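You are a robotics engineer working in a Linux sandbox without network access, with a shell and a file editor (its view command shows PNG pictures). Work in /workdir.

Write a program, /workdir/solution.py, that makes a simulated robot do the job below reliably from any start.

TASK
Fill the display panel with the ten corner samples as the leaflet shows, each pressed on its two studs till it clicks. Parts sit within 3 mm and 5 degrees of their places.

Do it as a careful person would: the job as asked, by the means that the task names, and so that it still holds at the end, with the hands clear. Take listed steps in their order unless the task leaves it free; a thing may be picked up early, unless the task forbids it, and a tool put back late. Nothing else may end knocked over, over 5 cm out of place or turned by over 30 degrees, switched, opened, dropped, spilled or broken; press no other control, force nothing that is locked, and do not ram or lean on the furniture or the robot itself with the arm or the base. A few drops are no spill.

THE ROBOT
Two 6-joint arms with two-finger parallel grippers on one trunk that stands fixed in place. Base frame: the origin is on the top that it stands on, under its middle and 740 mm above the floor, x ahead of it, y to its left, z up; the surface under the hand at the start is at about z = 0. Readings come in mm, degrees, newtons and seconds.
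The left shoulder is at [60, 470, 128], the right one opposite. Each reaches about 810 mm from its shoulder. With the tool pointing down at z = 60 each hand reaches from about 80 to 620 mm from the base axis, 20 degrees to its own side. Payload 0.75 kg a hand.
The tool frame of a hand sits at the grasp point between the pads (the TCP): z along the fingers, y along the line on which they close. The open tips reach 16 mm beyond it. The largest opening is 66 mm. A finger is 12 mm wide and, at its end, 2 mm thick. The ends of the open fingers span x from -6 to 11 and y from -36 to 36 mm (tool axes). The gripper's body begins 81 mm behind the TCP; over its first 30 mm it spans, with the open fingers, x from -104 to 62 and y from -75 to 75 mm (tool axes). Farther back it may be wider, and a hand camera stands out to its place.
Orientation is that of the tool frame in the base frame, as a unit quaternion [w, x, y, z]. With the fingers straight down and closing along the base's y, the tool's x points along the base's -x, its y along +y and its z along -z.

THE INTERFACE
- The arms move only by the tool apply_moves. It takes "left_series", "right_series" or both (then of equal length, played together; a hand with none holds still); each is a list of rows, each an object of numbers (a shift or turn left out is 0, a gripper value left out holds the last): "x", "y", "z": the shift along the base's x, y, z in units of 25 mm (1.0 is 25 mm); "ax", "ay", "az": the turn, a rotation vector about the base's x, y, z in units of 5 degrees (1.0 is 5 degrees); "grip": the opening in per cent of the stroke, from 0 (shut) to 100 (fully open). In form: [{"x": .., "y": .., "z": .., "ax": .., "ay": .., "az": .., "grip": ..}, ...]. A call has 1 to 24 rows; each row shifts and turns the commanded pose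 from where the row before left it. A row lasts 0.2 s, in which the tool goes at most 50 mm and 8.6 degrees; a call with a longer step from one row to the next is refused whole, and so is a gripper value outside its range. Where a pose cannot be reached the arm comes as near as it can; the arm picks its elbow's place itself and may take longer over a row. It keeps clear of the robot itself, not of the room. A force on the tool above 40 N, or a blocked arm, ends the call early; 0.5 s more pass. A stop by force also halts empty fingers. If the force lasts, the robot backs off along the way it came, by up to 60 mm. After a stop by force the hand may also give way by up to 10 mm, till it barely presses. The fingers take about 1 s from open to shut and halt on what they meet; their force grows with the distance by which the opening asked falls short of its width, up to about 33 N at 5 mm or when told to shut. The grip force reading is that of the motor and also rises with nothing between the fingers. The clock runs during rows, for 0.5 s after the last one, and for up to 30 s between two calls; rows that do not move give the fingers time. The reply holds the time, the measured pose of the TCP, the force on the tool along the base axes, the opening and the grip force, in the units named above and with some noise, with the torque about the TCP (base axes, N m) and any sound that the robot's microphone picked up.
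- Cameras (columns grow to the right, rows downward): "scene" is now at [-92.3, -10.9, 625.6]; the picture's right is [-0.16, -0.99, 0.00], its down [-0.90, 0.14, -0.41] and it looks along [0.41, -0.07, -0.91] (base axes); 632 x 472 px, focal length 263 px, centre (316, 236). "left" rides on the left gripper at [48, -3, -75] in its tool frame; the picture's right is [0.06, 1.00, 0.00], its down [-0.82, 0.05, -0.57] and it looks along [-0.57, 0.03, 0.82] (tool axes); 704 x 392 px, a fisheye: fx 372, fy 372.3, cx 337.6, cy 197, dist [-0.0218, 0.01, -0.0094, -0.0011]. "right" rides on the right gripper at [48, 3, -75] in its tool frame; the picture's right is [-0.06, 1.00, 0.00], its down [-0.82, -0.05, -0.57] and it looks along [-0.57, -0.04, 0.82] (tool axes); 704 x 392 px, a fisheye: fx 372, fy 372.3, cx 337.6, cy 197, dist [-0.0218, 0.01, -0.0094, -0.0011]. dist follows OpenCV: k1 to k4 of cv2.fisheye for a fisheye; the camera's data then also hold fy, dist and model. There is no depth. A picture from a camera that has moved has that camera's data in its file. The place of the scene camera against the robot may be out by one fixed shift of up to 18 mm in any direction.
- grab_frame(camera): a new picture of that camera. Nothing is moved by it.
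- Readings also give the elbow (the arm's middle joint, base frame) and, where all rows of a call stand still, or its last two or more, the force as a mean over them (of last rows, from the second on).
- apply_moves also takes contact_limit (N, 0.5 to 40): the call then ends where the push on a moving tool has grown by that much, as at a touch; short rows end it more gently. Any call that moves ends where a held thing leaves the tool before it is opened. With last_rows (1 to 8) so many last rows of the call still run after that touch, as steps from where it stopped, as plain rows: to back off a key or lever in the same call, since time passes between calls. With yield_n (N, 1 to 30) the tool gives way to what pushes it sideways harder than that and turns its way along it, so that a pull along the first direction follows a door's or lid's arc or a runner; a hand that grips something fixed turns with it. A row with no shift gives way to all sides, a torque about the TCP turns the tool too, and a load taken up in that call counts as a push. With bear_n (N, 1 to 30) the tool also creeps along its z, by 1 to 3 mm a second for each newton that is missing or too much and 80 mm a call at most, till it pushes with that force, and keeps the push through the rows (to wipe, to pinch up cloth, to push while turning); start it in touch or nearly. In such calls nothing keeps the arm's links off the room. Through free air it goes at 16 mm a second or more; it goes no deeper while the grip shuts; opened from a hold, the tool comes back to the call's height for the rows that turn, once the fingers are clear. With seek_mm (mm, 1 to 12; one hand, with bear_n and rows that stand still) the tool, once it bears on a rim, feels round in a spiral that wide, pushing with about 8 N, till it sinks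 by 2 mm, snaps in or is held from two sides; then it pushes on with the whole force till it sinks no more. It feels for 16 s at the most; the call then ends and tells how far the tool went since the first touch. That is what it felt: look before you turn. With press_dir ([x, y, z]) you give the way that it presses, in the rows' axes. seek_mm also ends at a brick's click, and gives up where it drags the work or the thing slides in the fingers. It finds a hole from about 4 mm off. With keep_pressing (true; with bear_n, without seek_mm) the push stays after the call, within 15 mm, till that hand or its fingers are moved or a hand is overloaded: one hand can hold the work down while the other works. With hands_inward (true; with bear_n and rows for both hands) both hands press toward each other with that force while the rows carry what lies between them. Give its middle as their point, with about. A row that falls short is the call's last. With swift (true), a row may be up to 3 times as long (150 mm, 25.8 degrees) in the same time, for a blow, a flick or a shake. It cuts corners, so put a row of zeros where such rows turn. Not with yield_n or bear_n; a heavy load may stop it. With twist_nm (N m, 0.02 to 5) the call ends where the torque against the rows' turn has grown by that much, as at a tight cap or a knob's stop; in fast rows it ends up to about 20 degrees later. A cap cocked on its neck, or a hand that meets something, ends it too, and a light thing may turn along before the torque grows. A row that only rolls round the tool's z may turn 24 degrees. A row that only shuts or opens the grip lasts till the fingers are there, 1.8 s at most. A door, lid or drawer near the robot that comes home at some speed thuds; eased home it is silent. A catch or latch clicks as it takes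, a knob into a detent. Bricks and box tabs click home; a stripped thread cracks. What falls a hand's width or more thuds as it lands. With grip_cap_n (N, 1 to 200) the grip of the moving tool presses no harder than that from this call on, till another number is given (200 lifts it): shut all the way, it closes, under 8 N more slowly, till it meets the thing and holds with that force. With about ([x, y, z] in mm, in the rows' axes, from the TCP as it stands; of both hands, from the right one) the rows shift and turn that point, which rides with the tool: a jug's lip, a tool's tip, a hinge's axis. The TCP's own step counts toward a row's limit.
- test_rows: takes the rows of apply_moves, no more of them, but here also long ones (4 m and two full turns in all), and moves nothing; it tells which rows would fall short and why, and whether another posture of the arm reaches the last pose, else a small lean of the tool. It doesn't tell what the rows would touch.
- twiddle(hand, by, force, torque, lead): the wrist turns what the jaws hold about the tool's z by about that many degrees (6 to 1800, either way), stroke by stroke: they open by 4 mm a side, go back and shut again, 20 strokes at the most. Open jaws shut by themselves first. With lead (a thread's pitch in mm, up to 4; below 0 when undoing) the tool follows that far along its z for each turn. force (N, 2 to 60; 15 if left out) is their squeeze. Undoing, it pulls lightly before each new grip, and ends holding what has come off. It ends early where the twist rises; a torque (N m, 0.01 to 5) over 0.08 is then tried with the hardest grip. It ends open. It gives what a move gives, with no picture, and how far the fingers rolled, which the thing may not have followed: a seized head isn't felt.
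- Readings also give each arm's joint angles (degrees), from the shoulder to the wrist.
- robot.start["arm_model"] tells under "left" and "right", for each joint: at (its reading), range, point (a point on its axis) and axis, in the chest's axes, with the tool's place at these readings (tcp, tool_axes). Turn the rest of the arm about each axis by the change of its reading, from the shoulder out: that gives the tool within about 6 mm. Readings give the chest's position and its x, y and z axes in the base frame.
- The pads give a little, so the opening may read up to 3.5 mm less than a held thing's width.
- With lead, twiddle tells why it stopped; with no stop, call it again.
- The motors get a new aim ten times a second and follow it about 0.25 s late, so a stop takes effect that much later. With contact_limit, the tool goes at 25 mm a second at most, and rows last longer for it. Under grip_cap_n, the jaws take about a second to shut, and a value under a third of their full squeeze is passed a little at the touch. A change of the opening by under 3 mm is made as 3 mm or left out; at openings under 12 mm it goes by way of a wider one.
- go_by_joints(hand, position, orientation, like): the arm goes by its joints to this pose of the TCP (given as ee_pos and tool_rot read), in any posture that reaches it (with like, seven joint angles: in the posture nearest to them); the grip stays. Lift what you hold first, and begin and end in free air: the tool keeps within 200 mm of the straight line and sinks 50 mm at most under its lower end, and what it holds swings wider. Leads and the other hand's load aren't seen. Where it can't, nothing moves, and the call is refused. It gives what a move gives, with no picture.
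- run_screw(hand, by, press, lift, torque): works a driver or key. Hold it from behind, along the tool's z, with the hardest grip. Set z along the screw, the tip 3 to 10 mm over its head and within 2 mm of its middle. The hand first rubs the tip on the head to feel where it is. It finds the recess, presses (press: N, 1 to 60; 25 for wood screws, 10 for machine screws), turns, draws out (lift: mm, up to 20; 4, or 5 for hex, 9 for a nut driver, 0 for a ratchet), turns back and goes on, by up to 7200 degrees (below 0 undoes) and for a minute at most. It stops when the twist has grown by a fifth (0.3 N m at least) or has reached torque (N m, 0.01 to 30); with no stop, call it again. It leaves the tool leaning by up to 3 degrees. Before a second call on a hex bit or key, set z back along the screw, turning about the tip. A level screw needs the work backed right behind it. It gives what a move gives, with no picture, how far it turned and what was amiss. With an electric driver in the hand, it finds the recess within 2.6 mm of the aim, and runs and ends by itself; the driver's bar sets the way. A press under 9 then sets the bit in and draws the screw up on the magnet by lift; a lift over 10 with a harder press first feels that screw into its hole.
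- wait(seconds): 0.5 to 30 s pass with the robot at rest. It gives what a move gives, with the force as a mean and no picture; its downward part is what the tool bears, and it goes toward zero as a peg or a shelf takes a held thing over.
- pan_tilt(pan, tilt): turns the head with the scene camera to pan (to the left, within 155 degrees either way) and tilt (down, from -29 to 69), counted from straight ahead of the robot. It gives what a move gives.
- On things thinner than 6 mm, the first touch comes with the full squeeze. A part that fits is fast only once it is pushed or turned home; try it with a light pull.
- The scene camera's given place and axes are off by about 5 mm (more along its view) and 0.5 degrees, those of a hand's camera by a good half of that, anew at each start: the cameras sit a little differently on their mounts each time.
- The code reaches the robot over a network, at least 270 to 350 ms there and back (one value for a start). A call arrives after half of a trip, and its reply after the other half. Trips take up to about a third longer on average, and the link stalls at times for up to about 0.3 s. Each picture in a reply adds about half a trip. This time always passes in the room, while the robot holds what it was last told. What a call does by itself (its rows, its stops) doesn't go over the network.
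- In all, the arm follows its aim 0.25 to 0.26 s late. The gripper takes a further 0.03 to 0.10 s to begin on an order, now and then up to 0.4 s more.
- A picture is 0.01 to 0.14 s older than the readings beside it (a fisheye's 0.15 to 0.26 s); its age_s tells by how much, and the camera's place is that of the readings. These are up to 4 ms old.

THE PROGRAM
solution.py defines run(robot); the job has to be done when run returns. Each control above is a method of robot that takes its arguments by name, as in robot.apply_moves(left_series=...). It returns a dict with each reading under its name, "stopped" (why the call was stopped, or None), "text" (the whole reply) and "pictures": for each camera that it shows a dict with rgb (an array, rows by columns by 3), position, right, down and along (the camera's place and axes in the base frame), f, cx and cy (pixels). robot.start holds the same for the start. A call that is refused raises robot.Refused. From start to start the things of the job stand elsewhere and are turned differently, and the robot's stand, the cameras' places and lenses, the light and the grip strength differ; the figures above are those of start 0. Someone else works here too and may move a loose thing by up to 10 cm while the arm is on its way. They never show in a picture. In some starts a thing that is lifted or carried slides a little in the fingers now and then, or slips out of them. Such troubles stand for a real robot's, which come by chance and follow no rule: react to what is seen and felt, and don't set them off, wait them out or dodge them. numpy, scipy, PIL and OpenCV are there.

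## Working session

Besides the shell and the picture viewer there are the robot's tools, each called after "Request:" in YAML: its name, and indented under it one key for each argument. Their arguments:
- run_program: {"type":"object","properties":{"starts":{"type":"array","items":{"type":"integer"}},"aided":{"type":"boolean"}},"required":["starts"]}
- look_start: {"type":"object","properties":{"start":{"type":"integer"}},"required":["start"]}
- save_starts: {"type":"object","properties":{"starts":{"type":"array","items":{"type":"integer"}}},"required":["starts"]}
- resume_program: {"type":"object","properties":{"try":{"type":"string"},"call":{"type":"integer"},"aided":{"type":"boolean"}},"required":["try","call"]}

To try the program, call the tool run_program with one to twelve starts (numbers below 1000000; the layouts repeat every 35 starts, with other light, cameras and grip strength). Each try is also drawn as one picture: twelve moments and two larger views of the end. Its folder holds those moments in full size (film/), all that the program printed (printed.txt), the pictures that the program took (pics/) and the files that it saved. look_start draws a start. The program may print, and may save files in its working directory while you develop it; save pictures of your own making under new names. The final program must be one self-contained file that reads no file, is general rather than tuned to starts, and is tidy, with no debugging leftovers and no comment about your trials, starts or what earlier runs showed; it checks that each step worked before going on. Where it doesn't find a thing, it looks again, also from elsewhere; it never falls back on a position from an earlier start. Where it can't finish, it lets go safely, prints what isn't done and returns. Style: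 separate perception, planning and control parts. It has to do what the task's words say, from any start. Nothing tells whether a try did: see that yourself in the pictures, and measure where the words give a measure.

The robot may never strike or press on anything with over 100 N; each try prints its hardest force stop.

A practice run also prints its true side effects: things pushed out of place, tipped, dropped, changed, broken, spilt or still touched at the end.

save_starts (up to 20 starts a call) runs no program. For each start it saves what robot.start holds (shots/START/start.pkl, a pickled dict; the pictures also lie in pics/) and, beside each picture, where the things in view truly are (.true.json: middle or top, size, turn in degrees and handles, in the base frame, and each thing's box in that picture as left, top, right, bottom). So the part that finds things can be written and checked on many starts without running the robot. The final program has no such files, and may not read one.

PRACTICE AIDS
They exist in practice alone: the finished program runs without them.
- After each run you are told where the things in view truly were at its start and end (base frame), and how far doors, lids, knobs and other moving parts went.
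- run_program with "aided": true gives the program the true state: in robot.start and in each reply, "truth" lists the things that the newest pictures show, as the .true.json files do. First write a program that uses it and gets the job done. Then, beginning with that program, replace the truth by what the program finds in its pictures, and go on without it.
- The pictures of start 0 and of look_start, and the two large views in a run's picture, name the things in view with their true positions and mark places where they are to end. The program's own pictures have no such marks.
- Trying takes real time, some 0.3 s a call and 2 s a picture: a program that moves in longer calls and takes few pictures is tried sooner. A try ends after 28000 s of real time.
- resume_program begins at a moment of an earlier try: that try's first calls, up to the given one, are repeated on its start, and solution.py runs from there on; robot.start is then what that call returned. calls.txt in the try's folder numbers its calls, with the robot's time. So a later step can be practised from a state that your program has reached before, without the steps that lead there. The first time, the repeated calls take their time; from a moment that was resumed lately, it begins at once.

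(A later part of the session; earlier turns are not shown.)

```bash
            if t['name'].startswith(n): return t
    def note(s,**k): s.log[-1][1].update(k)
def brief(n):
    t=R.truth(n); return t and (t['centre'],t['yaw'],t['tilt'],t['foot_top_z'])
def wrap(cls,name,after):
    f=getattr(cls,name)
    def g(*a,**k):
        try: r=f(*a,**k)
        except Setback as e: R.say('SETBACK in',name,e); raise
        after(r,*a,**k); return r
    setattr(cls,name,g)
def mid(s): return np.r_[transform(s.place,s.moulding.middle),yaw_of(s.place),tilt_of(s.place)] if s.place is not None else None
def on_obs(r,c,side,p,seated=()):
    R.note(camera=c.camera(side,p),panel=c.panel(),seated=[(next(n for n,m in MOULDINGS.items() if m is a),b) for a,b in seated]); R.obs=r and (r.count,round(float(r.support),2))
    if not r or r.support<.7 or not seated: R.say('  panel',side,R.obs,c.state[48:],brief('display') and brief('display')[:2])
def on_lying(r,v,camera,guess,*a):
    n=next(n for n,m in MOULDINGS.items() if m is v.moulding); R.note(kind='lying',name=n,camera=camera,guess=guess,placed=v.fit.placed,clear=v.picture.clear>0)
    q=camera@v.fit.placed; R.say('  lying',n,r is not None,round(v.fit.support,2),v.fit.count,'moved',step_of(pose(-v.moulding.middle)@invert(guess)@q@pose(v.moulding.middle)),'z,tilt',np.r_[transform(q,v.moulding.middle)[2]-v.moulding.height/2,tilt_of(q)],brief(n))
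def on_held(r,v,mount,hold):
    n=next(n for n,m in MOULDINGS.items() if m is v.moulding); R.note(kind='held',name=n,mount=mount,hold=hold,placed=v.fit.placed,clear=v.picture.clear>0)
    d=step_of(mount@v.fit.placed@hold)
    if r is None or v.fit.support<.8 or np.abs(d).max()>1.5: R.say('  held',r is not None,round(v.fit.support,2),v.fit.count,'slid',d)
wrap(Calibration,'observe',on_obs); wrap(SampleView,'lying',on_lying); wrap(SampleView,'held',on_held)
wrap(SampleView,'has_own_colour',lambda r,*a:r or R.say('  wrong colour'))
wrap(Job,'choose_grasp',lambda r,j,s:R.say('==',s.name,r[0].side,'at',mid(s),'hold',r[1][:3,3],'lean',round(180-tilt_of(r[1])),'flipped',bool(r[1][:2,0].sum()>0)))
wrap(Job,'survey',lambda r,j,s:(R.note(kind='survey',head_error=j.head_error,board=j.planner.board,panel=j.calibration.panel()),R.say('survey',[x.name for x in j.samples if not x.seated and x.place is None],j.calibration.state[48:])))
wrap(Job,'sight_holes',lambda r,j,h:R.say('  holes',r.ravel(),R.obs,'F',h.arm.force))
wrap(Job,'press',lambda r,j,h,*a:R.say('  press',r,h.arm.force,'w',h.arm.width))
wrap(Job,'mount',lambda r,j,s:R.say('  done',s.name,j.calibration.state[48:],brief(s.name),brief('display'),'real',round(time.time()-R.t0)))
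wrap(Job,'put_down',lambda r,j,h:R.say('  put down'))
plain_run=run
def run(robot):
    global R
    R=Spy(robot)
    try: plain_run(R)
    except Exception: R.say(traceback.format_exc()); raise
    finally: R.say('end real',round(time.time()-R.t0)); pickle.dump(R.log,open('log.pkl','wb'))
E
python dev/build.py dev
cat > tmp/t_cal0.py <<'E'
import sys; sys.path.insert(0,'/workdir/dev')
from lib import *
out=[]
for s in range(int(sys.argv[1]),80,2):
    st,T=shot(s); p=Picture(st['pictures']['scene']); pl=Survey(p).panel(p.camera); C=newcal(st); C.place_panel(p.camera@pl,10,.5); r=[]
    for h in('left','right'):
        q=Picture(st['pictures'][h]); q.cover_fingers(C.mount(h),66); e=invert(C.camera(h,q))@C.panel(); t0=time.time(); f=C.observe(h,q)
        r.append(f and (f.count,round(f.support,2),step_of(invert(e)@f.placed).round(0).tolist()))
        out.append([f.support if f else 0,time.time()-t0,*(np.abs(step_of(invert(e)@f.placed)) if f else np.zeros(6))])
    if any(x is None or x[1]<.7 for x in r): print(s,r)
print(np.percentile(out,[10,50,100],axis=0))
E
OMP_NUM_THREADS=1 timeout 560 python tmp/t_cal0.py 0 > tmp/o1.txt & OMP_NUM_THREADS=1 timeout 560 python tmp/t_cal0.py 1; wait; cat tmp/o1.txt
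```

```text
1670 lines
[[ 0.85  0.95  1.62  1.98  0.56  0.45  0.42  0.25]
 [ 0.96  1.18 10.17  6.85  3.49  1.08  1.36  1.88]
 [ 1.    1.34 36.22 24.65 14.65  4.24  5.27  5.77]]
[[ 0.85  0.78  3.67  1.1   0.75  0.55  0.23  0.33]
 [ 0.97  1.17  8.92  8.44  3.46  1.22  1.18  1.59]
 [ 1.    1.34 38.29 34.17 19.98  4.87  5.18  6.13]]
```

```bash
cd /workdir; ls; wc -l src/*.py dev/*.py; cat src/a_geometry.py
```

```text
dev
pics
runs
shots
solution.py
src
start0
tmp
   165 src/a_geometry.py
   202 src/b_panel.py
   205 src/b_picture.py
   169 src/b_sample.py
    81 src/b_survey.py
   284 src/c_planning.py
   214 src/d_control.py
   295 src/e_job.py
     6 dev/build.py
    47 dev/geo.py
    53 dev/harness.py
    23 dev/kfit.py
    22 dev/kin.py
    57 dev/lib.py
    87 dev/panelfit.py
    25 dev/sag.py
    65 dev/xlib.py
  2000 total
"""Fill the display panel with the ten corner samples, as the leaflet shows.

Lengths are in mm, angles in degrees, forces in N. A pose is a 4 x 4 matrix.
"Read" poses come from the motors; "true" poses are the calibrated ones.
"""
from dataclasses import dataclass, field
from itertools import product

import cv2
import numpy as np
from scipy import ndimage
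from scipy.optimize import linprog
from scipy.spatial.transform import Rotation


# ======================================================================
# Geometry
# ======================================================================

def pose(position=(0, 0, 0), turn=(0, 0, 0)):
    """The pose with this position and this rotation vector."""
    matrix = np.eye(4)
    matrix[:3, :3] = cv2.Rodrigues(np.radians(np.asarray(turn, float)))[0]
    matrix[:3, 3] = position
    return matrix


def frame(axes, position):
    matrix = np.eye(4)
    matrix[:3, :3] = axes
    matrix[:3, 3] = position
    return matrix


def flat_pose(x, y, z, yaw):
    return pose((x, y, z), (0, 0, yaw))


def invert(matrix):
    return frame(matrix[:3, :3].T, -matrix[:3, :3].T @ matrix[:3, 3])


def transform(matrix, points):
    return np.asarray(points) @ matrix[:3, :3].T + matrix[:3, 3]


def step_pose(step):
    """The pose of a step: three shifts and a rotation vector."""
    return pose(step[:3], step[3:])


def step_of(matrix):
    return np.r_[matrix[:3, 3], np.degrees(Rotation.from_matrix(matrix[:3, :3]).as_rotvec())]


def shifted(matrix, shift):
    return pose(shift) @ matrix


def raised(matrix, height):
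    return shifted(matrix, (0, 0, height))


def yaw_of(matrix):
    return np.degrees(np.arctan2(matrix[1, 0], matrix[0, 0]))


def tilt_of(matrix):
    return np.degrees(np.arccos(np.clip(matrix[2, 2], -1, 1)))


def unit(vectors):
    return vectors / (np.linalg.norm(vectors, axis=-1, keepdims=True) + 1e-12)


def grid(*axes):
    """Every combination of the values on these axes, one a row."""
    return np.stack(np.meshgrid(*axes, indexing="ij"), -1).reshape(-1, len(axes)).astype(float)


def span(reach, step):
    """Evenly spaced values from -reach to reach, zero among them."""
    count = int(round(reach / step))
    return np.arange(-count, count + 1) * float(step)


def jacobian(function, point, delta=1e-3):
    base = function(point)
    return np.stack([(function(point + delta * e) - base) / delta for e in np.eye(len(point))], 1)


def spread_about(pivot, spread):
    """The covariance of a thing's steps, when it shifts and turns by this much in a pivot's frame."""
    slopes = jacobian(lambda step: step_of(pivot @ step_pose(step) @ invert(pivot)), np.zeros(6))
    return slopes @ np.diag(spread) ** 2 @ slopes.T


class Linkage:
    """An arm's joints: waist, shoulder, elbow, forearm roll, wrist and tool roll."""

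    USED = [0, 1, 3, 4, 5, 6]

    def __init__(self, model, chest):
        points = np.array(model["point"])
        upper = points[3] - points[1]
        self.shoulder = points[1] + chest
        self.upper = np.linalg.norm(upper)
        self.crank = np.degrees(np.arccos(upper[2] / self.upper)) - model["at"][1]
        self.fore = np.linalg.norm(points[5] - points[3])
        self.hand = np.linalg.norm(model["tcp"] - points[5])
        self.limits = np.array(model["range"])[self.USED]
        mirror = np.sign(model["axis"][0][2])
        self.signs = np.array([mirror, 1, 1, mirror, 1, mirror])

    def chain(self, joints):
        """The tool's pose, a point on each joint's axis, and those axes."""
        waist = pose(self.shoulder, (0, 0, joints[0]))
        elbow = transform(waist @ pose(turn=(0, joints[1] + self.crank, 0)), (0, 0, self.upper))
        fore = frame(waist[:3, :3], elbow) @ pose(turn=(0, joints[1] + joints[2], 0))
        wrist = fore @ pose((0, 0, self.fore), (0, 0, joints[3])) @ pose(turn=(0, joints[4], 0))
        tool = wrist @ pose((0, 0, self.hand), (0, 0, joints[5]))
        points = np.array([self.shoulder, self.shoulder, elbow, elbow, wrist[:3, 3], wrist[:3, 3]])
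        axes = np.array([waist[:3, 2], waist[:3, 1], waist[:3, 1], fore[:3, 2], wrist[:3, 1], tool[:3, 2]])
        return tool, points, axes

    def tool(self, joints):
        return self.chain(joints)[0]

    def joints(self, tool):
        """The joint angles of a tool pose; beyond reach the arm comes out stretched."""
        x, y, z = tool[:3, 3] - self.hand * tool[:3, 2] - self.shoulder
        cosine = (x * x + y * y + z * z - self.upper ** 2 - self.fore ** 2) / (2 * self.upper * self.fore)
        bend = np.arccos(np.clip(cosine, -1, 1))
        rise = np.arctan2(np.hypot(x, y), z)
        rise -= np.arctan2(self.fore * np.sin(bend), self.upper + self.fore * np.cos(bend))
        waist, rise, bend = np.degrees([np.arctan2(y, x), rise, bend])
        rest = invert(pose(turn=(0, 0, waist)) @ pose(turn=(0, rise + bend, 0))) @ tool
        wrist = np.degrees([np.arctan2(rest[1, 2], rest[0, 2]), np.arccos(np.clip(rest[2, 2], -1, 1)),
                            np.arctan2(rest[2, 1], -rest[2, 0])])
        return np.r_[waist, rise - self.crank, bend + self.crank, wrist]

    def between(self, first, last, turn, shift):
        """Poses in steps of at most this turn and shift, on a straight line from one posture to another."""
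        start, end = self.tool(first)[:3, 3], self.tool(last)[:3, 3]
        count = int(max(np.abs(last - first).max() // turn, np.linalg.norm(end - start) // shift)) + 1
        return [frame(self.tool(first + share * (last - first))[:3, :3], start + share * (end - start))
                for share in np.arange(1, count + 1) / count]

    def margin(self, joints):
        """The angle left to the nearest joint stop, or to a nearly stretched elbow."""
        stops = min((joints - self.limits[:, 0]).min(), (self.limits[:, 1] - joints).min())
        return min(stops, joints[2] - self.crank - 24)

    def torques(self, joints, force, at=None):
        """The joint torques (N m) with which the arm exerts a force, at the TCP unless told."""
        tool, points, axes = self.chain(joints)
        levers = (tool[:3, 3] if at is None else at) - points
        return (np.cross(levers, force) * axes).sum(1) / 1000

    def loads(self, joints):
        """How the arm's own weight loads each joint, on a scale of about one."""
        tool, points, _ = self.chain(joints)
        arm = self.torques(joints, (0, 0, -2), points[4])
        hand = self.torques(joints, (0, 0, -5), tool[:3, 3])
        return np.r_[arm[:3], hand[3:]]
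```

```bash
cd /workdir; cat src/d_control.py
```

```text
# ======================================================================
# Control
# ======================================================================

class Arm:
    """Moves one arm in read poses, making up for the sag and friction of its joints."""

    ROW_SHIFT, ROW_TURN, ROWS = 45.0, 8.2, 24
    FRICTION = np.array([0.15, 0.55, 0.30, 0.25, 0.22, 0.25])
    NEAR = np.array([0.04, 0.08, 0.08, 0.10, 0.10, 0.15])
    SAG = np.array([0.0, -0.8, -1.2, 0.0, 0.0, 0.0])
    GIVE = np.array([0.13, 0.13, 0.13, 0.5, 0.5, 0.5])

    def __init__(self, robot, side):
        self.robot, self.side = robot, side
        self.linkage = Linkage(robot.start["arm_model"][side], np.array(robot.start["chest position"]))
        self.clicks = 0
        self.bias = np.zeros(6)
        self.absorb(robot.start)
        self.command = self.read
        self.in_step = False

    def absorb(self, reply):
        """Keep this arm's readings from a reply."""
        w, x, y, z = reply[self.side + "_tool_rot"]
        self.read = frame(Rotation.from_quat([x, y, z, w]).as_matrix(), reply[self.side + "_ee_pos"])
        self.joints = self.linkage.joints(self.read)
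        self.force = np.array(reply.get(self.side + "_mean force", reply[self.side + "_contact_force"]))
        self.width = reply[self.side + "_width"]
        self.stopped = reply["stopped"]
        if not self.stopped and self.side + " hand out of reach" in reply["text"]:
            self.stopped = "the pose is out of reach"
        self.clicks += any(word in str(reply.get("heard", "")) for word in ("snap", "click"))
        self.reply = reply

    def sag(self, joints):
        return self.SAG * self.linkage.loads(joints) + self.bias

    @staticmethod
    def row(start, goal, count):
        """One of so many equal rows from start to goal."""
        values = np.r_[(goal - start)[:3, 3] / 25, step_of(goal @ invert(start))[3:] / 5] / count
        return dict(zip(("x", "y", "z", "ax", "ay", "az"), values.tolist()))

    def rows(self, start, goal, pace):
        shift, turn = np.linalg.norm((goal - start)[:3, 3]), np.linalg.norm(step_of(goal @ invert(start))[3:])
        count = int(max(1, np.ceil(shift / pace), np.ceil(turn / self.ROW_TURN)))
        return [self.row(start, goal, count) for _ in range(count)]

    def send(self, commands=(), opening=None, rest=0, pace=ROW_SHIFT, **options):
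        """Lead the command through these poses; False if the robot stopped on the way."""
        rows = []
        for goal in commands:
            rows += self.rows(self.command, goal, pace)
            self.command = goal
        rows += [{} for _ in range(rest)]
        if opening is not None:
            rows = rows or [{}]
            rows[0]["grip"] = float(np.clip(100 * opening / STROKE, 0, 100))
        for first in range(0, len(rows), self.ROWS):
            self.absorb(self.robot.apply_moves(**{self.side + "_series": rows[first:first + self.ROWS]}, **options))
            if self.stopped:
                break
        if self.stopped or "bear_n" in options:
            self.command, self.in_step = self.linkage.tool(self.joints + self.sag(self.joints)), False
        return not self.stopped

    def resync(self):
        """In free air, make the robot's commanded pose a known one again."""
        self.bias = np.zeros(6)
        goal = self.linkage.tool(self.joints + self.sag(self.joints))
        x, y, z, w = Rotation.from_matrix(goal[:3, :3]).as_quat().tolist()
        like = np.insert(self.joints * self.linkage.signs, 2, 0).tolist()
        self.absorb(self.robot.go_by_joints(hand=self.side, position=goal[:3, 3].tolist(),
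                                            orientation=[w, x, y, z], like=like))
        self.command, self.in_step = goal, True

    def aim(self, joints, start):
        """The command that brings the joints from start to these angles."""
        way = np.clip((joints - start) / self.NEAR / 3, -1, 1)
        return joints + self.sag(joints) + self.FRICTION * way

    def learn(self, before):
        """After a free move, see how far the joints rest from their commands."""
        lag = self.linkage.joints(self.command) - self.joints - self.sag(self.joints)
        moved = self.joints - before
        friction = np.where(np.abs(moved) > 3 * self.NEAR, self.FRICTION * np.sign(moved),
                            np.clip(lag, -self.FRICTION, self.FRICTION))
        self.bias = np.clip(self.bias + 0.6 * (lag - friction), -1.2, 1.2)

    def travel(self, goals, opening=None, rest=1, pace=ROW_SHIFT):
        """Go through read poses in straight lines, turning the way that the joints allow."""
        commands, start, first = [], self.joints, self.linkage.joints(self.command)
        self.bias *= np.exp(-np.abs(self.linkage.joints(goals[-1]) - start).max() / 60)
        for goal in goals:
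            before, joints = start, self.linkage.joints(goal)
            last = self.aim(joints, start)
            commands += self.linkage.between(first, last, 24, 135)
            start, first = joints, last
        arrived = self.send(commands, opening, rest, pace)
        if arrived:
            self.learn(before)
        return arrived

    def settle(self, goal, across=1.0, up=2.0, tries=4):
        """Correct until the read pose is this near to the goal."""
        for _ in range(tries):
            shift = (goal - self.read)[:3, 3]
            turn = np.linalg.norm(step_of(goal @ invert(self.read))[3:])
            if np.hypot(*shift[:2]) < across and abs(shift[2]) < up and turn < 0.8:
                break
            if not self.travel([goal]):
                return False
        return True

    def reaches(self, goals):
        """Whether the robot can follow these read poses, without moving it."""
        rows, last = [], self.command
        for goal in goals:
            joints = self.linkage.joints(goal)
            for between in self.linkage.between(self.linkage.joints(last), joints + self.sag(joints), 45, 300):
                rows, last = rows + [self.row(last, between, 1)], between
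        try:
            return "fall short" not in self.robot.test_rows(**{self.side + "_series": rows})["text"]
        except self.robot.Refused:
            return True

    def pushing(self, joints, force):
        """The command with which the arm, held at these angles, exerts this force."""
        torques = self.linkage.torques(joints, force)
        return self.linkage.tool(joints + self.sag(joints) + self.GIVE * torques
                                 + self.FRICTION * np.clip(torques, -1, 1))


class Setback(Exception):
    """A step did not work out."""


class Hand:
    """An arm and its camera, moved in true poses. A move that is stopped raises a Setback."""

    def __init__(self, arm, planner):
        self.arm, self.side, self.planner, self.calibration = arm, arm.side, planner, planner.calibration
        self.outward = np.sign(arm.linkage.shoulder[1])
        self.sample = self.hold = self.white = None
        self.parked = False

    @property
    def tool(self):
        return self.calibration.true_tool(self.side, self.arm.read)

    def read(self, tool):
        return self.calibration.read_tool(self.side, tool)

    def check(self, arrived):
        self.parked = False
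        if not arrived:
            raise Setback(f"the {self.side} hand was stopped: {self.arm.stopped}")

    def look(self):
        picture = Picture(self.arm.robot.grab_frame(camera=self.side)["pictures"][self.side])
        picture.cover_fingers(self.calibration.mount(self.side), self.arm.width + 0.8 * bool(self.sample))
        return picture

    def route(self, goal, height):
        spheres = laden_spheres(self.sample.moulding, self.hold) if self.sample else hand_spheres(STROKE)
        return [self.read(stop) for stop in self.planner.route(self.side, self.tool, goal, spheres, height, self.sample)]

    def go(self, goal, height=95.0, opening=None):
        """Travel to a pose, crossing at this height or above."""
        if not self.arm.in_step:
            self.arm.resync()
        self.check(self.arm.travel(self.route(goal, height), opening, rest=2))

    def move(self, goal, **options):
        self.check(self.arm.travel([self.read(goal)], **options))

    def settle(self, goal, across, up, tries):
        self.check(self.arm.settle(self.read(goal), across, up, tries))

    def push(self, goal, force, pace=8.0):
        """Lean downward with this force on what holds the tool up at this pose."""
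        joints = self.calibration.read_joints(self.side, goal)
        self.check(self.arm.send([self.arm.pushing(joints, (0, 0, -force))], rest=1, pace=pace))

    def grip(self, opening):
        self.check(self.arm.send(opening=opening))

    def rise(self, height, opening=None):
        """Go straight up, out of any contact."""
        arm, top = self.arm, self.arm.read[2, 3] + height
        self.parked = False
        for _ in range(3):
            if arm.in_step:
                arm.travel([raised(arm.read, top - arm.read[2, 3])], opening, pace=20)
            else:
                arm.send([raised(arm.command, top - arm.read[2, 3] + 8)], opening, pace=20)
            if arm.read[2, 3] > top - 10:
                break
        if not arm.in_step:
            arm.resync()

    def release(self, width):
        """Let go of the sample and rise, opening no wider than its neighbours allow."""
        arm, self.sample = self.arm, None
        arm.send([arm.linkage.tool(arm.joints + arm.sag(arm.joints))], opening=width + 6, rest=1)
        self.rise(40, opening=width + 10)

    def park(self):
        if not self.parked:
            self.go(shifted(DOWN, (300, 400 * self.outward, 230)), opening=None if self.sample else STROKE)
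            self.parked = True
```

```bash
cd /workdir; cat src/e_job.py
```

```text
# ======================================================================
# The job
# ======================================================================

class Job:
    """Takes the samples in the leaflet's order and presses each on its studs."""

    ATTEMPTS = 8
    HEAD_VIEWS = [(0, 58), (-25, 52), (25, 52), (0, 68)]
    PANEL_VIEWS = [((-65, 25, 145), 0, 0), ((45, 70, 75), -135, 0), ((-95, 50, 65), -45, -15)]

    def __init__(self, robot):
        self.robot = robot
        arms = {side: Arm(robot, side) for side in ("left", "right")}
        mounts = {side: invert(arm.read) @ Picture(robot.start["pictures"][side]).camera for side, arm in arms.items()}
        self.calibration = Calibration({side: arm.linkage for side, arm in arms.items()}, mounts)
        self.samples = [Sample(*step) for step in LEAFLET]
        self.planner = Planner(self.calibration, self.samples)
        self.hands = {side: Hand(arm, self.planner) for side, arm in arms.items()}
        self.head_error = np.eye(4)
        self.head_view = None

    def seated(self):
        return [(sample.moulding, sample.seat) for sample in self.samples if sample.seated]

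    def seat_of(self, sample):
        return self.calibration.panel() @ sample.seat

    # ---- Getting to know the table ----

    def look_over_table(self, view):
        if view != self.head_view:
            self.robot.pan_tilt(pan=view[0], tilt=view[1])
            self.head_view = view
        return Survey(Picture(self.robot.grab_frame(camera="scene")["pictures"]["scene"]))

    def prepare(self):
        """Find the panel and the board, and calibrate both arms and the head's camera on the panel."""
        for view in self.HEAD_VIEWS:
            survey = self.look_over_table(view)
            placed = survey.panel(survey.picture.camera)
            if placed is not None:
                break
        else:
            raise Setback("the panel is not in sight")
        self.calibration.place_panel(survey.picture.camera @ placed, 10, 0.5)
        panel = self.calibration.panel()
        board = invert(panel) @ survey.board(panel @ invert(placed), panel)
        self.planner.board = panel @ board
        self.hands["right"].park()
        for hand in self.hands.values():
            self.calibrate(hand)
        self.planner.board = self.calibration.panel() @ board
        self.head_error = self.calibration.panel() @ invert(survey.picture.camera @ placed)

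    def calibrate(self, hand):
        seen = 0
        for (x, y, z), yaw, lean in 2 * self.PANEL_VIEWS:
            above = self.calibration.panel() @ flat_pose(x, y * hand.outward, z, yaw * hand.outward)
            hand.go(above @ pose(turn=(0, 180 - lean, 0)), opening=STROKE)
            picture = hand.look()
            fit = self.calibration.observe(hand.side, picture)
            if fit:
                seen, hand.white = seen + 1, PanelView(picture).face_colour(fit.placed)
            if seen == len(self.PANEL_VIEWS):
                return hand.park()
        raise Setback(f"the {hand.side} camera doesn't find the panel")

    def survey(self, wanted):
        """With both arms aside, find the panel and the loose samples, until the wanted one is among them."""
        for hand in self.hands.values():
            hand.park()
        room = self.planner.room()
        for view in self.HEAD_VIEWS:
            survey = self.look_over_table(view)
            camera = self.head_error @ survey.picture.camera
            placed = survey.panel(camera, self.seated())
            if placed is not None and np.abs(step_of(invert(camera @ placed) @ self.calibration.panel())[[0, 1, 5]]
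                                             / (12, 12, 2)).max() > 1:
                self.calibration.place_panel(camera @ placed, 6, 1)
            white = PanelView(survey.picture, self.seated()).face_colour(invert(camera) @ self.calibration.panel())
            names = [sample.name for sample in self.samples if not sample.seated]
            self.planner.assign(survey.samples(camera, self.planner.board, white, names,
                                               lambda points: room.distances(points) > 5))
            if wanted.place is not None:
                return
        wanted.ruled_out.clear()
        raise Setback("it is not in sight")

    # ---- Taking a sample ----

    def choose_grasp(self, sample):
        for grasp in self.planner.grasps(sample, sample.place)[:8]:
            hand, tool = self.hands[grasp.side], sample.place @ grasp.hold
            for other in self.hands.values():
                if other is not hand:
                    other.park()
            if hand.arm.reaches(hand.route(self.planner.viewpoint(tool), 95) + [hand.read(tool)]):
                return hand, grasp.hold
        raise Setback("no grasp reaches it")

    def find_lying(self, hand, sample, reach, turn):
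        """Measure the sample's place with the hand's camera; whether it was there."""
        picture = hand.look()
        view = SampleView(picture, sample.moulding)
        place = view.lying(self.calibration.camera(hand.side, picture), sample.place, reach, turn,
                           lambda guess: self.planner.rests(sample, guess))
        if place is None or not view.has_own_colour(hand.white):
            return False
        sample.place = place
        return True

    def approach(self, sample):
        """Bring a hand over the sample, with a grasp that suits the sample's measured place."""
        for _ in range(3):
            hand, hold = self.choose_grasp(sample)
            hand.go(self.planner.viewpoint(sample.place @ hold), opening=STROKE)
            if not self.find_lying(hand, sample, 20, 18):
                hand.move(hand.tool @ pose((12, 0, -30)))
                if not self.find_lying(hand, sample, 32, 30):
                    sample.ruled_out.append(sample.place)
                    raise Setback("it isn't where it was seen")
            if np.isfinite(self.planner.taking_cost(self.planner.solids(sample), sample, hand.side, sample.place @ hold)):
                return hand, hold
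        raise Setback("no grasp suits it")

    def take(self, sample):
        """Pick the sample up and measure how it lies in the fingers."""
        hand, hold = self.approach(sample)
        width, above = sample.moulding.width, pose((0, 0, 22)) @ hold
        hand.move(sample.place @ above, opening=width + 14)
        hand.settle(sample.place @ above, 2.5, 4, 2)
        if not self.find_lying(hand, sample, 6, 3):
            raise Setback("it has gone from under the hand")
        hand.move(sample.place @ hold, pace=10)
        hand.settle(sample.place @ hold, 2.5, 2, 3)
        miss = np.abs(step_of(invert(sample.place @ hold) @ hand.tool)[:3])
        if (miss > (7, 5.5, 5)).any():
            raise Setback("the fingers don't get down beside it")
        hand.grip(0)
        if not width - 3.5 < hand.arm.width < width + 1.5:
            hand.release(width + 6)
            raise Setback("the fingers missed it")
        hand.sample, hand.hold = sample, invert(sample.place) @ hand.tool
        hand.rise(30)
        self.measure_hold(hand)
        return hand

    def measure_hold(self, hand):
        """Update how the sample lies in the fingers; gives the picture."""
        picture = hand.look()
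        hold = SampleView(picture, hand.sample.moulding).held(self.calibration.mount(hand.side), hand.hold)
        if hold is None or hand.arm.width < hand.sample.moulding.width - 5:
            raise Setback("it isn't seen in the fingers")
        hand.hold = hold
        return picture

    def carry(self, hand, place):
        """Carry the sample to just above a place."""
        over = raised(place, self.planner.carry_height() - place[2, 3]) @ hand.hold
        hand.go(over, height=over[2, 3])

    def put_down(self, hand):
        """Lay the held sample on a free part of the board."""
        sample = hand.sample
        place = self.planner.spare_place(sample, hand.side, hand.hold)
        if place is None:
            place = self.planner.rests(sample, sample.place)[0]
        self.carry(hand, place)
        hand.move(raised(place, 8) @ hand.hold, pace=15)
        hand.push(place @ hand.hold, 4)
        hand.release(sample.moulding.width + 4)
        sample.place = place

    # ---- Seating a sample ----

    def sight_holes(self, hand):
        """From one picture: where the held sample's holes are against the feet of their studs."""
        sample, picture = hand.sample, self.measure_hold(hand)
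        held = (sample.moulding, invert(self.calibration.panel()) @ hand.tool @ invert(hand.hold))
        if not self.calibration.observe(hand.side, picture, self.seated() + [held]):
            raise Setback("the panel isn't where it was")
        return self.holes(hand)

    def holes(self, hand):
        return transform(invert(self.seat_of(hand.sample)) @ hand.tool @ invert(hand.hold), HOLES) - HOLES

    def at_seat(self, hand, height):
        return raised(self.seat_of(hand.sample), height) @ hand.hold

    def set_on_studs(self, hand):
        """Line the holes up over the studs and lower the sample until it sits on them."""
        self.carry(hand, self.seat_of(hand.sample))
        self.sight_holes(hand)
        for _ in range(4):
            hand.move(self.at_seat(hand, 11), pace=12)
            hand.settle(self.at_seat(hand, 10), 1.2, 3, 2)
            self.sight_holes(hand)
            hand.settle(self.at_seat(hand, 9), 0.8, 3, 3)
            hand.push(self.at_seat(hand, 1), 6, pace=4)
            if self.sight_holes(hand)[:, 2].max() < 3:
                return
            hand.arm.send(rest=6, bear_n=12, seek_mm=3, press_dir=[0, 0, -1])
            if self.sight_holes(hand)[:, 2].max() < 3:
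                return
            hand.rise(15)
        raise Setback("it doesn't go on its studs")

    def press(self, hand, tool, forces):
        """Press harder and harder until it clicks; whether it did."""
        before = hand.arm.clicks
        for force in forces:
            hand.push(tool, force)
            if hand.arm.clicks > before or hand.arm.force[2] > 31:
                break
        return hand.arm.clicks > before

    def check_on_studs(self, hand, sample):
        """Look down at a sample that was let go on its studs."""
        picture = hand.look()
        self.calibration.observe(hand.side, picture, self.seated() + [(sample.moulding, sample.seat)])
        seat = self.seat_of(sample)
        place = SampleView(picture, sample.moulding).lying(self.calibration.camera(hand.side, picture), seat, 8, 6,
                                                           lambda guess: [raised(seat, 0.5)])
        if place is None or np.abs(transform(invert(seat) @ place, HOLES) - HOLES).max() > 3:
            raise Setback("it doesn't sit on its studs")

    def press_with_fingertips(self, hand, sample):
        """Press the sample home with a fingertip over each stud; whether it clicked."""
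        top = self.planner.pressing_pose(sample, hand.side, hand.tool)
        hand.go(raised(top, 14), height=0, opening=2 * STUD_OFFSET - 3)
        hand.settle(raised(top, 10), 1.5, 5, 2)
        hand.push(top, 4)
        clicked = self.press(hand, top, (22, 28, 34, 40))
        hand.push(top, 0, pace=20)
        hand.rise(25)
        self.calibration.doubt_panel(1, 0.2)
        return clicked

    def mount(self, sample):
        """One attempt at a sample, from where it lies to its click."""
        if sample.place is None:
            self.survey(sample)
        hand = self.take(sample)
        if not self.planner.can_seat(sample, hand.side, hand.hold):
            self.put_down(hand)
            hand = self.take(sample)
        clicks = hand.arm.clicks
        self.set_on_studs(hand)
        clicked = hand.arm.clicks > clicks or self.press(hand, hand.tool, (20, 27))
        hand.release(sample.moulding.width)
        self.calibration.doubt_panel(1, 0.2)
        self.check_on_studs(hand, sample)
        if not (clicked or self.press_with_fingertips(hand, sample) or self.press_with_fingertips(hand, sample)):
            raise Setback("it doesn't click")
        sample.seated = True

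    def recover(self):
        """After a setback: get clear, lay down what is still held, and forget where things were."""
        for hand in self.hands.values():
            if hand.parked:
                continue
            if hand.sample and hand.arm.width < hand.sample.moulding.width - 5:
                hand.sample = None
            hand.rise(max(0, 75 - hand.tool[2, 3]))
            if hand.sample:
                self.put_down(hand)

    def do(self):
        self.prepare()
        for sample in self.samples:
            for _ in range(self.ATTEMPTS):
                try:
                    self.mount(sample)
                    break
                except Setback as setback:
                    print(f"The {sample.name} sample: {setback}.")
                    self.recover()
                    sample.place = None
            else:
                return


def run(robot):
    job = Job(robot)
    try:
        job.do()
    except Setback as setback:
        print(f"Stopping: {setback}.")
    for hand in job.hands.values():
        hand.park()
    missing = [sample.name for sample in job.samples if not sample.seated]
    print(f"Not on the panel: {', '.join(missing)}." if missing else "All ten samples have clicked onto the panel.")
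```

```bash
cd /workdir; cat src/c_planning.py; cat dev/harness.py dev/build.py
```

```text
# ======================================================================
# Planning
# ======================================================================

# The leaflet's steps in their order: sample, row from the far end, column (1 left, -1 right).
LEAFLET = [("blue", 0, -1), ("gold", 0, 1), ("silver", 1, -1), ("black", 1, 1), ("brown", 2, -1),
           ("red", 2, 1), ("pink", 3, -1), ("white", 3, 1), ("orange", 4, -1), ("green", 4, 1)]

STROKE = 66.0
TIP = 17.0
DETOUR = 30.0
TIP_GAP = 4.0
DOWN = pose(turn=(0, 180, 0))


@dataclass
class Sample:
    name: str
    row: int
    column: int
    place: np.ndarray = None
    seated: bool = False
    ruled_out: list = field(default_factory=list)

    @property
    def moulding(self):
        return MOULDINGS[self.name]

    @property
    def seat(self):
        """Where the sample belongs, in the panel's frame."""
        return flat_pose(*stud_middle(self.row, self.column), 135) @ pose(-HOLES.mean(0))


class Solids:
    """Boxes with rounded upright edges, to keep clear of."""

    def __init__(self):
        self.backs, self.halves, self.radii = [], [], []

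    def add(self, place, low, high, radius=0.0):
        low, high = np.array(low, float), np.array(high, float)
        self.backs.append(invert(place @ pose((low + high) / 2)))
        self.halves.append((high - low) / 2)
        self.radii.append(radius)

    def add_sample(self, moulding, place):
        self.add(place, (0, 0, 0), (LEG, moulding.width, moulding.height))
        self.add(place, (0, 0, 0), (moulding.width, LEG, moulding.height))

    def heights(self, points):
        """The top of the highest solid over each point."""
        backs, halves = np.array(self.backs), np.array(self.halves)
        local = points @ backs[:, :3, :3].transpose(0, 2, 1) + backs[:, None, :3, 3]
        inside = (np.abs(local[..., :2]) <= halves[:, None, :2]).all(2)
        return np.where(inside, points[:, 2] + halves[:, 2:] - local[..., 2], 0).max(0)

    def distances(self, points):
        """From each point to the nearest solid; below zero inside one."""
        backs = np.array(self.backs)
        out = np.abs(points @ backs[:, :3, :3].transpose(0, 2, 1) + backs[:, None, :3, 3]) - np.array(self.halves)[:, None]
        level = np.linalg.norm(np.maximum(out[..., :2], 0), axis=2) + np.minimum(out[..., :2].max(2), 0)
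        level -= np.array(self.radii)[:, None]
        up = out[..., 2]
        return (np.hypot(np.maximum(level, 0), np.maximum(up, 0)) + np.minimum(np.maximum(level, up), 0)).min(0)


def hand_spheres(opening):
    """The hand as spheres (x, y, z, radius) in the tool's frame; the radii include a safe gap."""
    spheres = []
    for side, behind in product((1, -1), (0, 5, 10, 16, 24, 34, 46, 60, 76)):
        thickness = 2 + 0.4 * behind
        for x, y in product((-6, 0, 6 + min(behind / 6, 5)), (0, thickness)):
            spheres.append((x, side * (opening / 2 + y), TIP - behind, 1.5 + behind / 12))
    spheres += [(x, y, z, 12) for x, y, z in grid((-25, 25), span(75, 25), (-85, -120))]
    spheres += [(x, y, z, 12) for x, y, z in grid((-100, -75, 58), (-20, 20), (-85, -120))]
    return np.array(spheres)


def laden_spheres(moulding, hold):
    """The hand and the sample in it."""
    leg = grid(np.linspace(0, LEG, 7), (0, moulding.width), (0, moulding.height))
    points = transform(invert(hold), np.r_[leg, leg[:, [1, 0, 2]]])
    return np.r_[hand_spheres(moulding.width), np.c_[points, np.full(len(points), 3)]]


def gap_between(first, second):
    """The least level distance between the middles of two samples' legs, given their places."""
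    leg = grid(np.arange(10, LEG, 8), [10], [9])
    first, second = (transform(place, np.r_[leg, leg[:, [1, 0, 2]]])[:, :2] for place in (first, second))
    return np.linalg.norm(first[:, None] - second, axis=2).min()


@dataclass
class Grasp:
    """Which arm holds a sample, and the tool's pose in the sample's frame."""
    side: str
    hold: np.ndarray
    cost: float


def holds(moulding):
    """Ways to pinch a leg across its width: the tool's pose in the sample's frame, and a cost.

    A flipped hand has its camera over the leg's end, where it sees less of the other leg.
    """
    ways = [(0, lean) for lean in (0, 10, 20, 28)] + [(14, 0), (14, 15), (0, -12)]
    for leg, flipped, (out, lean) in product((0, 1), (False, True), ways):
        along = out + (42 if flipped else moulding.width + 15)
        tips = np.array([along, moulding.width / 2, TIP_GAP + 6 * np.sin(np.radians(abs(lean)))])
        upright = flat_pose(*(tips[[1, 0, 2]] if leg else tips), 90 * leg)
        hold = upright @ pose(turn=(0, lean, 0)) @ pose(turn=(0, 0, 180 * flipped)) @ DOWN @ pose((0, 0, -TIP))
        yield hold, 2.0 * flipped + (lean / 14) ** 2 + out / 3 + 2.0 * (lean < 0)


class Planner:
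    """Chooses grasps and routes, in true poses, that the arms reach and that touch nothing."""

    CARRY = 14.0

    def __init__(self, calibration, samples):
        self.calibration, self.samples = calibration, samples
        self.board = None

    def room(self):
        """The zones round the board where things stand, and the robot's own feet."""
        solids, board = Solids(), self.board
        (x, y), far = BOARD_HALF, 900
        solids.add(board, (-far, -far, -50), (far, -y - 158, far))
        solids.add(board, (-55, y + 15, -50), (far, far, 81))
        solids.add(board, (-30, y + 40, -50), (far, far, 105))
        solids.add(board @ pose((x + 17, 0, 0), (0, 25, 0)), (0, -255, -50), (100, 305, 300))
        solids.add(np.eye(4), (0, 0, 0), (0, 0, far), 45)
        for linkage in self.calibration.linkages.values():
            foot = pose((*linkage.shoulder[:2], 0))
            solids.add(foot, (-60, -60, 0), (52, 60, 20), 55)
            solids.add(foot, (0, 0, 0), (0, 0, 140), 72)
        return solids

    def solids(self, without=None, with_room=True):
        """The table, the board, the panel and the samples."""
        solids, panel = self.room() if with_room else Solids(), self.calibration.panel()
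        solids.add(np.eye(4), (-900, -900, -50), (900, 900, 0))
        solids.add(self.board, (*-BOARD_HALF, -50), (*BOARD_HALF, 0))
        solids.add(panel, (*-PANEL_HALF, -50), (*PANEL_HALF, 0))
        for sample in self.samples:
            if sample is not without and (sample.seated or sample.place is not None):
                solids.add_sample(sample.moulding, panel @ sample.seat if sample.seated else sample.place)
        return solids

    def rests(self, sample, place):
        """The ways in which a sample may rest on what is under it, at about this place."""
        moulding, ground, found = sample.moulding, self.solids(sample, with_room=False), []
        level = flat_pose(*transform(place, moulding.middle)[:2], 0, yaw_of(place))
        sole = moulding.sole() - moulding.middle * (1, 1, 0)
        for shift in ((0, 0, 0), (8, 0, 0), (-8, 0, 0), (0, 8, 0), (0, -8, 0)):
            heights = ground.heights(transform(level, sole + shift))
            plane = linprog((0, 0, 1), -np.c_[sole[:, :2], np.ones(len(sole))], -heights, bounds=(None, None)).x
            if all(np.abs((plane - other) * (20, 20, 1)).max() > 1.5 for other in found):
                found.append(plane)
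        return [level @ pose((0, 0, z), np.degrees(np.arctan([along_y, -along_x, 0]))) @ pose(-moulding.middle * (1, 1, 0))
                for along_x, along_y, z in found]

    def assign(self, sightings):
        """Give each loose sample the surest sighting that no other sample has taken."""
        loose = {sample.name: sample for sample in self.samples if not sample.seated}
        taken = [self.calibration.panel() @ sample.seat for sample in self.samples if sample.seated]
        for sample in loose.values():
            sample.place = None
        for _, name, place in sightings:
            sample = loose[name]
            doubted = any(np.abs(step_of(invert(other) @ place)).max() < 14 for other in sample.ruled_out)
            if sample.place is None and not doubted and all(gap_between(place, other) > 15 for other in taken):
                sample.place = self.rests(sample, place)[0]
                taken.append(place)

    def clearance(self, solids, side, tool, spheres):
        """The least gap that the arm and these spheres, which ride with the tool, leave."""
        linkage = self.calibration.linkages[side]
        joints = linkage.joints(tool)
        _, points, _ = linkage.chain(joints)
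        corner = transform(pose(linkage.shoulder, (0, 0, joints[0])) @ pose(turn=(0, joints[1], 0)), (0, 0, 300))
        centres = np.vstack([transform(tool, spheres[:, :3]), corner, points[2], points[4]])
        return (solids.distances(centres) - np.r_[spheres[:, 3], 58, 58, 58]).min()

    def margin(self, side, *tools):
        linkage = self.calibration.linkages[side]
        return min(linkage.margin(self.calibration.read_joints(side, tool)) for tool in tools)

    def carry_height(self):
        """How high a carried sample's underside goes."""
        tops = [sample.moulding.height for sample in self.samples if sample.seated]
        return PANEL_TOP + max(tops, default=STUD_HEIGHT) + self.CARRY

    @staticmethod
    def viewpoint(tool):
        """Where the hand's camera sees the sample that the tool is to take."""
        return tool @ pose((15, 0, -50))

    def stand_cost(self, solids, side, tool, opening, *also):
        """How tight it is to stand at a pose and above it; infinite where it can't be done."""
        margin = self.margin(side, tool, *also)
        if margin < 3:
            return np.inf
        gap = min(self.clearance(solids, side, where, hand_spheres(opening)) for where in (tool, *also))
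        return np.inf if gap < -1.5 else 3 * max(0, 1 - margin / 14) ** 2 + 2 * max(0, 1 - gap / 2)

    def taking_cost(self, solids, sample, side, tool):
        return self.stand_cost(solids, side, tool, sample.moulding.width + 14, raised(tool, 25), self.viewpoint(tool))

    def leaving_cost(self, solids, sample, side, tool):
        return self.stand_cost(solids, side, tool, sample.moulding.width + 5, raised(tool, 36))

    def grasps(self, sample, place):
        """The grasps that take a sample at a place, best first. One that can't seat it counts as a detour."""
        solids, seat, found = self.solids(sample), self.calibration.panel() @ sample.seat, []
        for side, (hold, cost) in product(self.calibration.linkages, holds(sample.moulding)):
            cost += self.taking_cost(solids, sample, side, place @ hold)
            if np.isfinite(cost):
                found.append(Grasp(side, hold, cost + min(self.leaving_cost(solids, sample, side, seat @ hold), DETOUR)))
        return sorted(found, key=lambda grasp: grasp.cost)

    def can_seat(self, sample, side, hold):
        seat = raised(self.calibration.panel() @ sample.seat, 3)
        return np.isfinite(self.leaving_cost(self.solids(sample), sample, side, seat @ hold))

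    def pressing_pose(self, sample, side, near):
        """The pose, easy to reach from one nearby, in which a fingertip rests on the sample over each stud."""
        middle = self.calibration.panel() @ pose(stud_middle(sample.row, sample.column) + (2, 0, sample.moulding.height))
        poses = [middle @ flat_pose(0, 0, 0, yaw) @ DOWN @ pose((-3, 0, -TIP)) for yaw in (0, 180)]
        roll = self.calibration.read_joints(side, near)[5]
        return min(poses, key=lambda tool: abs(self.calibration.read_joints(side, tool)[5] - roll)
                   + 360 * (self.margin(side, tool) < 3))

    def spare_place(self, sample, side, hold):
        """A free place on the board where a held sample can be put down and then be taken to its seat."""
        solids, moulding, places = self.solids(sample), sample.moulding, []
        for x, y, yaw in grid(span(105, 35), np.r_[220:400:35, -220:-400:-35], span(165, 15)):
            place = self.board @ flat_pose(x, y, 0, 135 + yaw) @ pose(-moulding.middle * (1, 1, 0))
            places.append((abs(yaw) / 3 + abs(y) / 10 + abs(x) / 10 + 30 * (y * sample.column < 0), place))
        for _, place in sorted(places, key=lambda pair: pair[0]):
            rim = transform(place, moulding.sole()[::7])
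            if solids.heights(rim).min() < BOARD_TOP - 1 or solids.distances(rim + (0, 0, 16)).min() < 15.5:
                continue
            if self.leaving_cost(solids, sample, side, raised(place, 3) @ hold) < 3:
                if any(grasp.cost < 6 for grasp in self.grasps(sample, place)):
                    return place
        return None

    def route(self, side, start, goal, spheres, least_height, without=None):
        """Poses that lead from start to goal: up, across, if need be by way of the open board, and down."""
        linkage, solids = self.calibration.linkages[side], self.solids(without)
        hub = transform(self.board, (-20, 220 * np.sign(linkage.shoulder[1]), 0))
        best, widest = None, -np.inf
        for extra, share in product((0, 30, 70), (None, 0.5, 0.0, 1.0)):
            ends = [raised(end, max(0, least_height + extra - end[2, 3])) for end in (start, goal)]
            stops = list(ends)
            if share is not None:
                first, last = (self.calibration.read_joints(side, end) for end in ends)
                stops.insert(1, self.over_hub(side, first + share * (last - first), (*hub[:2], least_height + extra)))
            gap = min(self.leg_clearance(solids, side, a, b, spheres) for a, b in zip(stops, stops[1:]))
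            if gap > widest + 0.5 or best is None:
                best, widest = stops, gap
            if gap > 2:
                break
        return best + [goal]

    def over_hub(self, side, joints, position):
        """An upright tool at a position, with its roll joint as in this posture."""
        linkage = self.calibration.linkages[side]
        upright = linkage.joints(frame(DOWN[:3, :3], position))
        return self.calibration.true_tool(side, linkage.tool(np.r_[upright[:5], joints[5]]))

    def leg_clearance(self, solids, side, start, goal, spheres):
        linkage = self.calibration.linkages[side]
        first, last = (self.calibration.read_joints(side, end) for end in (start, goal))
        gap = np.inf
        for read in linkage.between(first, last, 12, 30):
            if linkage.margin(linkage.joints(read)) < -4:
                return -99
            gap = min(gap, self.clearance(solids, side, self.calibration.true_tool(side, read), spheres))
        return gap
import pickle, time, traceback
np.set_printoptions(precision=1,suppress=True,linewidth=220)
class Spy:
    def __init__(s,robot):
        s.robot=robot; s.start=robot.start; s.Refused=robot.Refused; s.log=[('start',{},robot.start)]; s.last=robot.start; s.out=open('trace.txt','w',buffering=1); s.job=None; s.t0=time.time()
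    def __getattr__(s,n):
        f=getattr(s.robot,n)
        def g(**k):
            r=f(**k); s.log.append((n,dict(k),r))
            if 'left_ee_pos' in r: s.last=r
            if r.get('stopped') or r.get('heard') or 'short' in r['text']: s.say('   !',n,r.get('stopped') or '',r.get('heard') or '',[v for k,v in r.items() if 'short' in k or 'reach' in k] or '')
            return r
        return g
    def say(s,*a): print(f"{len(s.log)-1:3} {s.last['t']:5.0f}",*a,file=s.out)
    def truth(s,n):
        for t in s.log[-1][2].get('truth',[]):
            if t['name'].startswith(n): return t
    def note(s,**k): s.log[-1][1].update(k)
def brief(n):
    t=R.truth(n); return t and (t['centre'],t['yaw'],t['tilt'],t['foot_top_z'])
def wrap(cls,name,after):
    f=getattr(cls,name)
    def g(*a,**k):
        try: r=f(*a,**k)
        except Setback as e: R.say('SETBACK in',name,e); raise
        after(r,*a,**k); return r
    setattr(cls,name,g)
def mid(s): return np.r_[transform(s.place,s.moulding.middle),yaw_of(s.place),tilt_of(s.place)] if s.place is not None else None
def on_obs(r,c,side,p,seated=()):
    R.note(camera=c.camera(side,p),panel=c.panel(),seated=[(next(n for n,m in MOULDINGS.items() if m is a),b) for a,b in seated]); R.obs=r and (r.count,round(float(r.support),2))
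    if not r or r.support<.7 or not seated: R.say('  panel',side,R.obs,c.state[48:],brief('display') and brief('display')[:2])
def on_lying(r,v,camera,guess,*a):
    n=next(n for n,m in MOULDINGS.items() if m is v.moulding); R.note(kind='lying',name=n,camera=camera,guess=guess,placed=v.fit.placed,clear=v.picture.clear>0)
    q=camera@v.fit.placed; R.say('  lying',n,r is not None,round(v.fit.support,2),v.fit.count,'moved',step_of(pose(-v.moulding.middle)@invert(guess)@q@pose(v.moulding.middle)),'z,tilt',np.r_[transform(q,v.moulding.middle)[2]-v.moulding.height/2,tilt_of(q)],brief(n))
def on_held(r,v,mount,hold):
    n=next(n for n,m in MOULDINGS.items() if m is v.moulding); R.note(kind='held',name=n,mount=mount,hold=hold,placed=v.fit.placed,clear=v.picture.clear>0)
    d=step_of(mount@v.fit.placed@hold)
    if r is None or v.fit.support<.8 or np.abs(d).max()>1.5: R.say('  held',r is not None,round(v.fit.support,2),v.fit.count,'slid',d)
wrap(Calibration,'observe',on_obs); wrap(SampleView,'lying',on_lying); wrap(SampleView,'held',on_held)
wrap(SampleView,'has_own_colour',lambda r,*a:r or R.say('  wrong colour'))
wrap(Job,'choose_grasp',lambda r,j,s:R.say('==',s.name,r[0].side,'at',mid(s),'hold',r[1][:3,3],'lean',round(180-tilt_of(r[1])),'flipped',bool(r[1][:2,0].sum()>0)))
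wrap(Job,'survey',lambda r,j,s:(R.note(kind='survey',head_error=j.head_error,board=j.planner.board,panel=j.calibration.panel()),R.say('survey',[x.name for x in j.samples if not x.seated and x.place is None],j.calibration.state[48:])))
wrap(Job,'sight_holes',lambda r,j,h:R.say('  holes',r.ravel(),R.obs,'F',h.arm.force))
wrap(Job,'press',lambda r,j,h,*a:R.say('  press',r,h.arm.force,'w',h.arm.width))
wrap(Job,'mount',lambda r,j,s:R.say('  done',s.name,j.calibration.state[48:],brief(s.name),brief('display'),'real',round(time.time()-R.t0)))
wrap(Job,'put_down',lambda r,j,h:R.say('  put down'))
plain_run=run
def run(robot):
    global R
    R=Spy(robot)
    try: plain_run(R)
    except Exception: R.say(traceback.format_exc()); raise
    finally: R.say('end real',round(time.time()-R.t0)); pickle.dump(R.log,open('log.pkl','wb'))
"""python dev/build.py [dev]: join the parts into solution.py (with 'dev': plus the logging harness)."""
import sys
ORDER=['a_geometry','b_picture','b_sample','b_panel','b_survey','c_planning','d_control','e_job']
s=''.join(open(f'/workdir/src/{n}.py').read() for n in ORDER)
if sys.argv[1:]: s+='\n\n'+open('/workdir/dev/harness.py').read()+''.join('\n'+open(f).read() for f in sys.argv[2:])
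open('/workdir/solution.py','w').write(s); compile(s,'solution.py','exec'); print(len(s.splitlines()),'lines')
```

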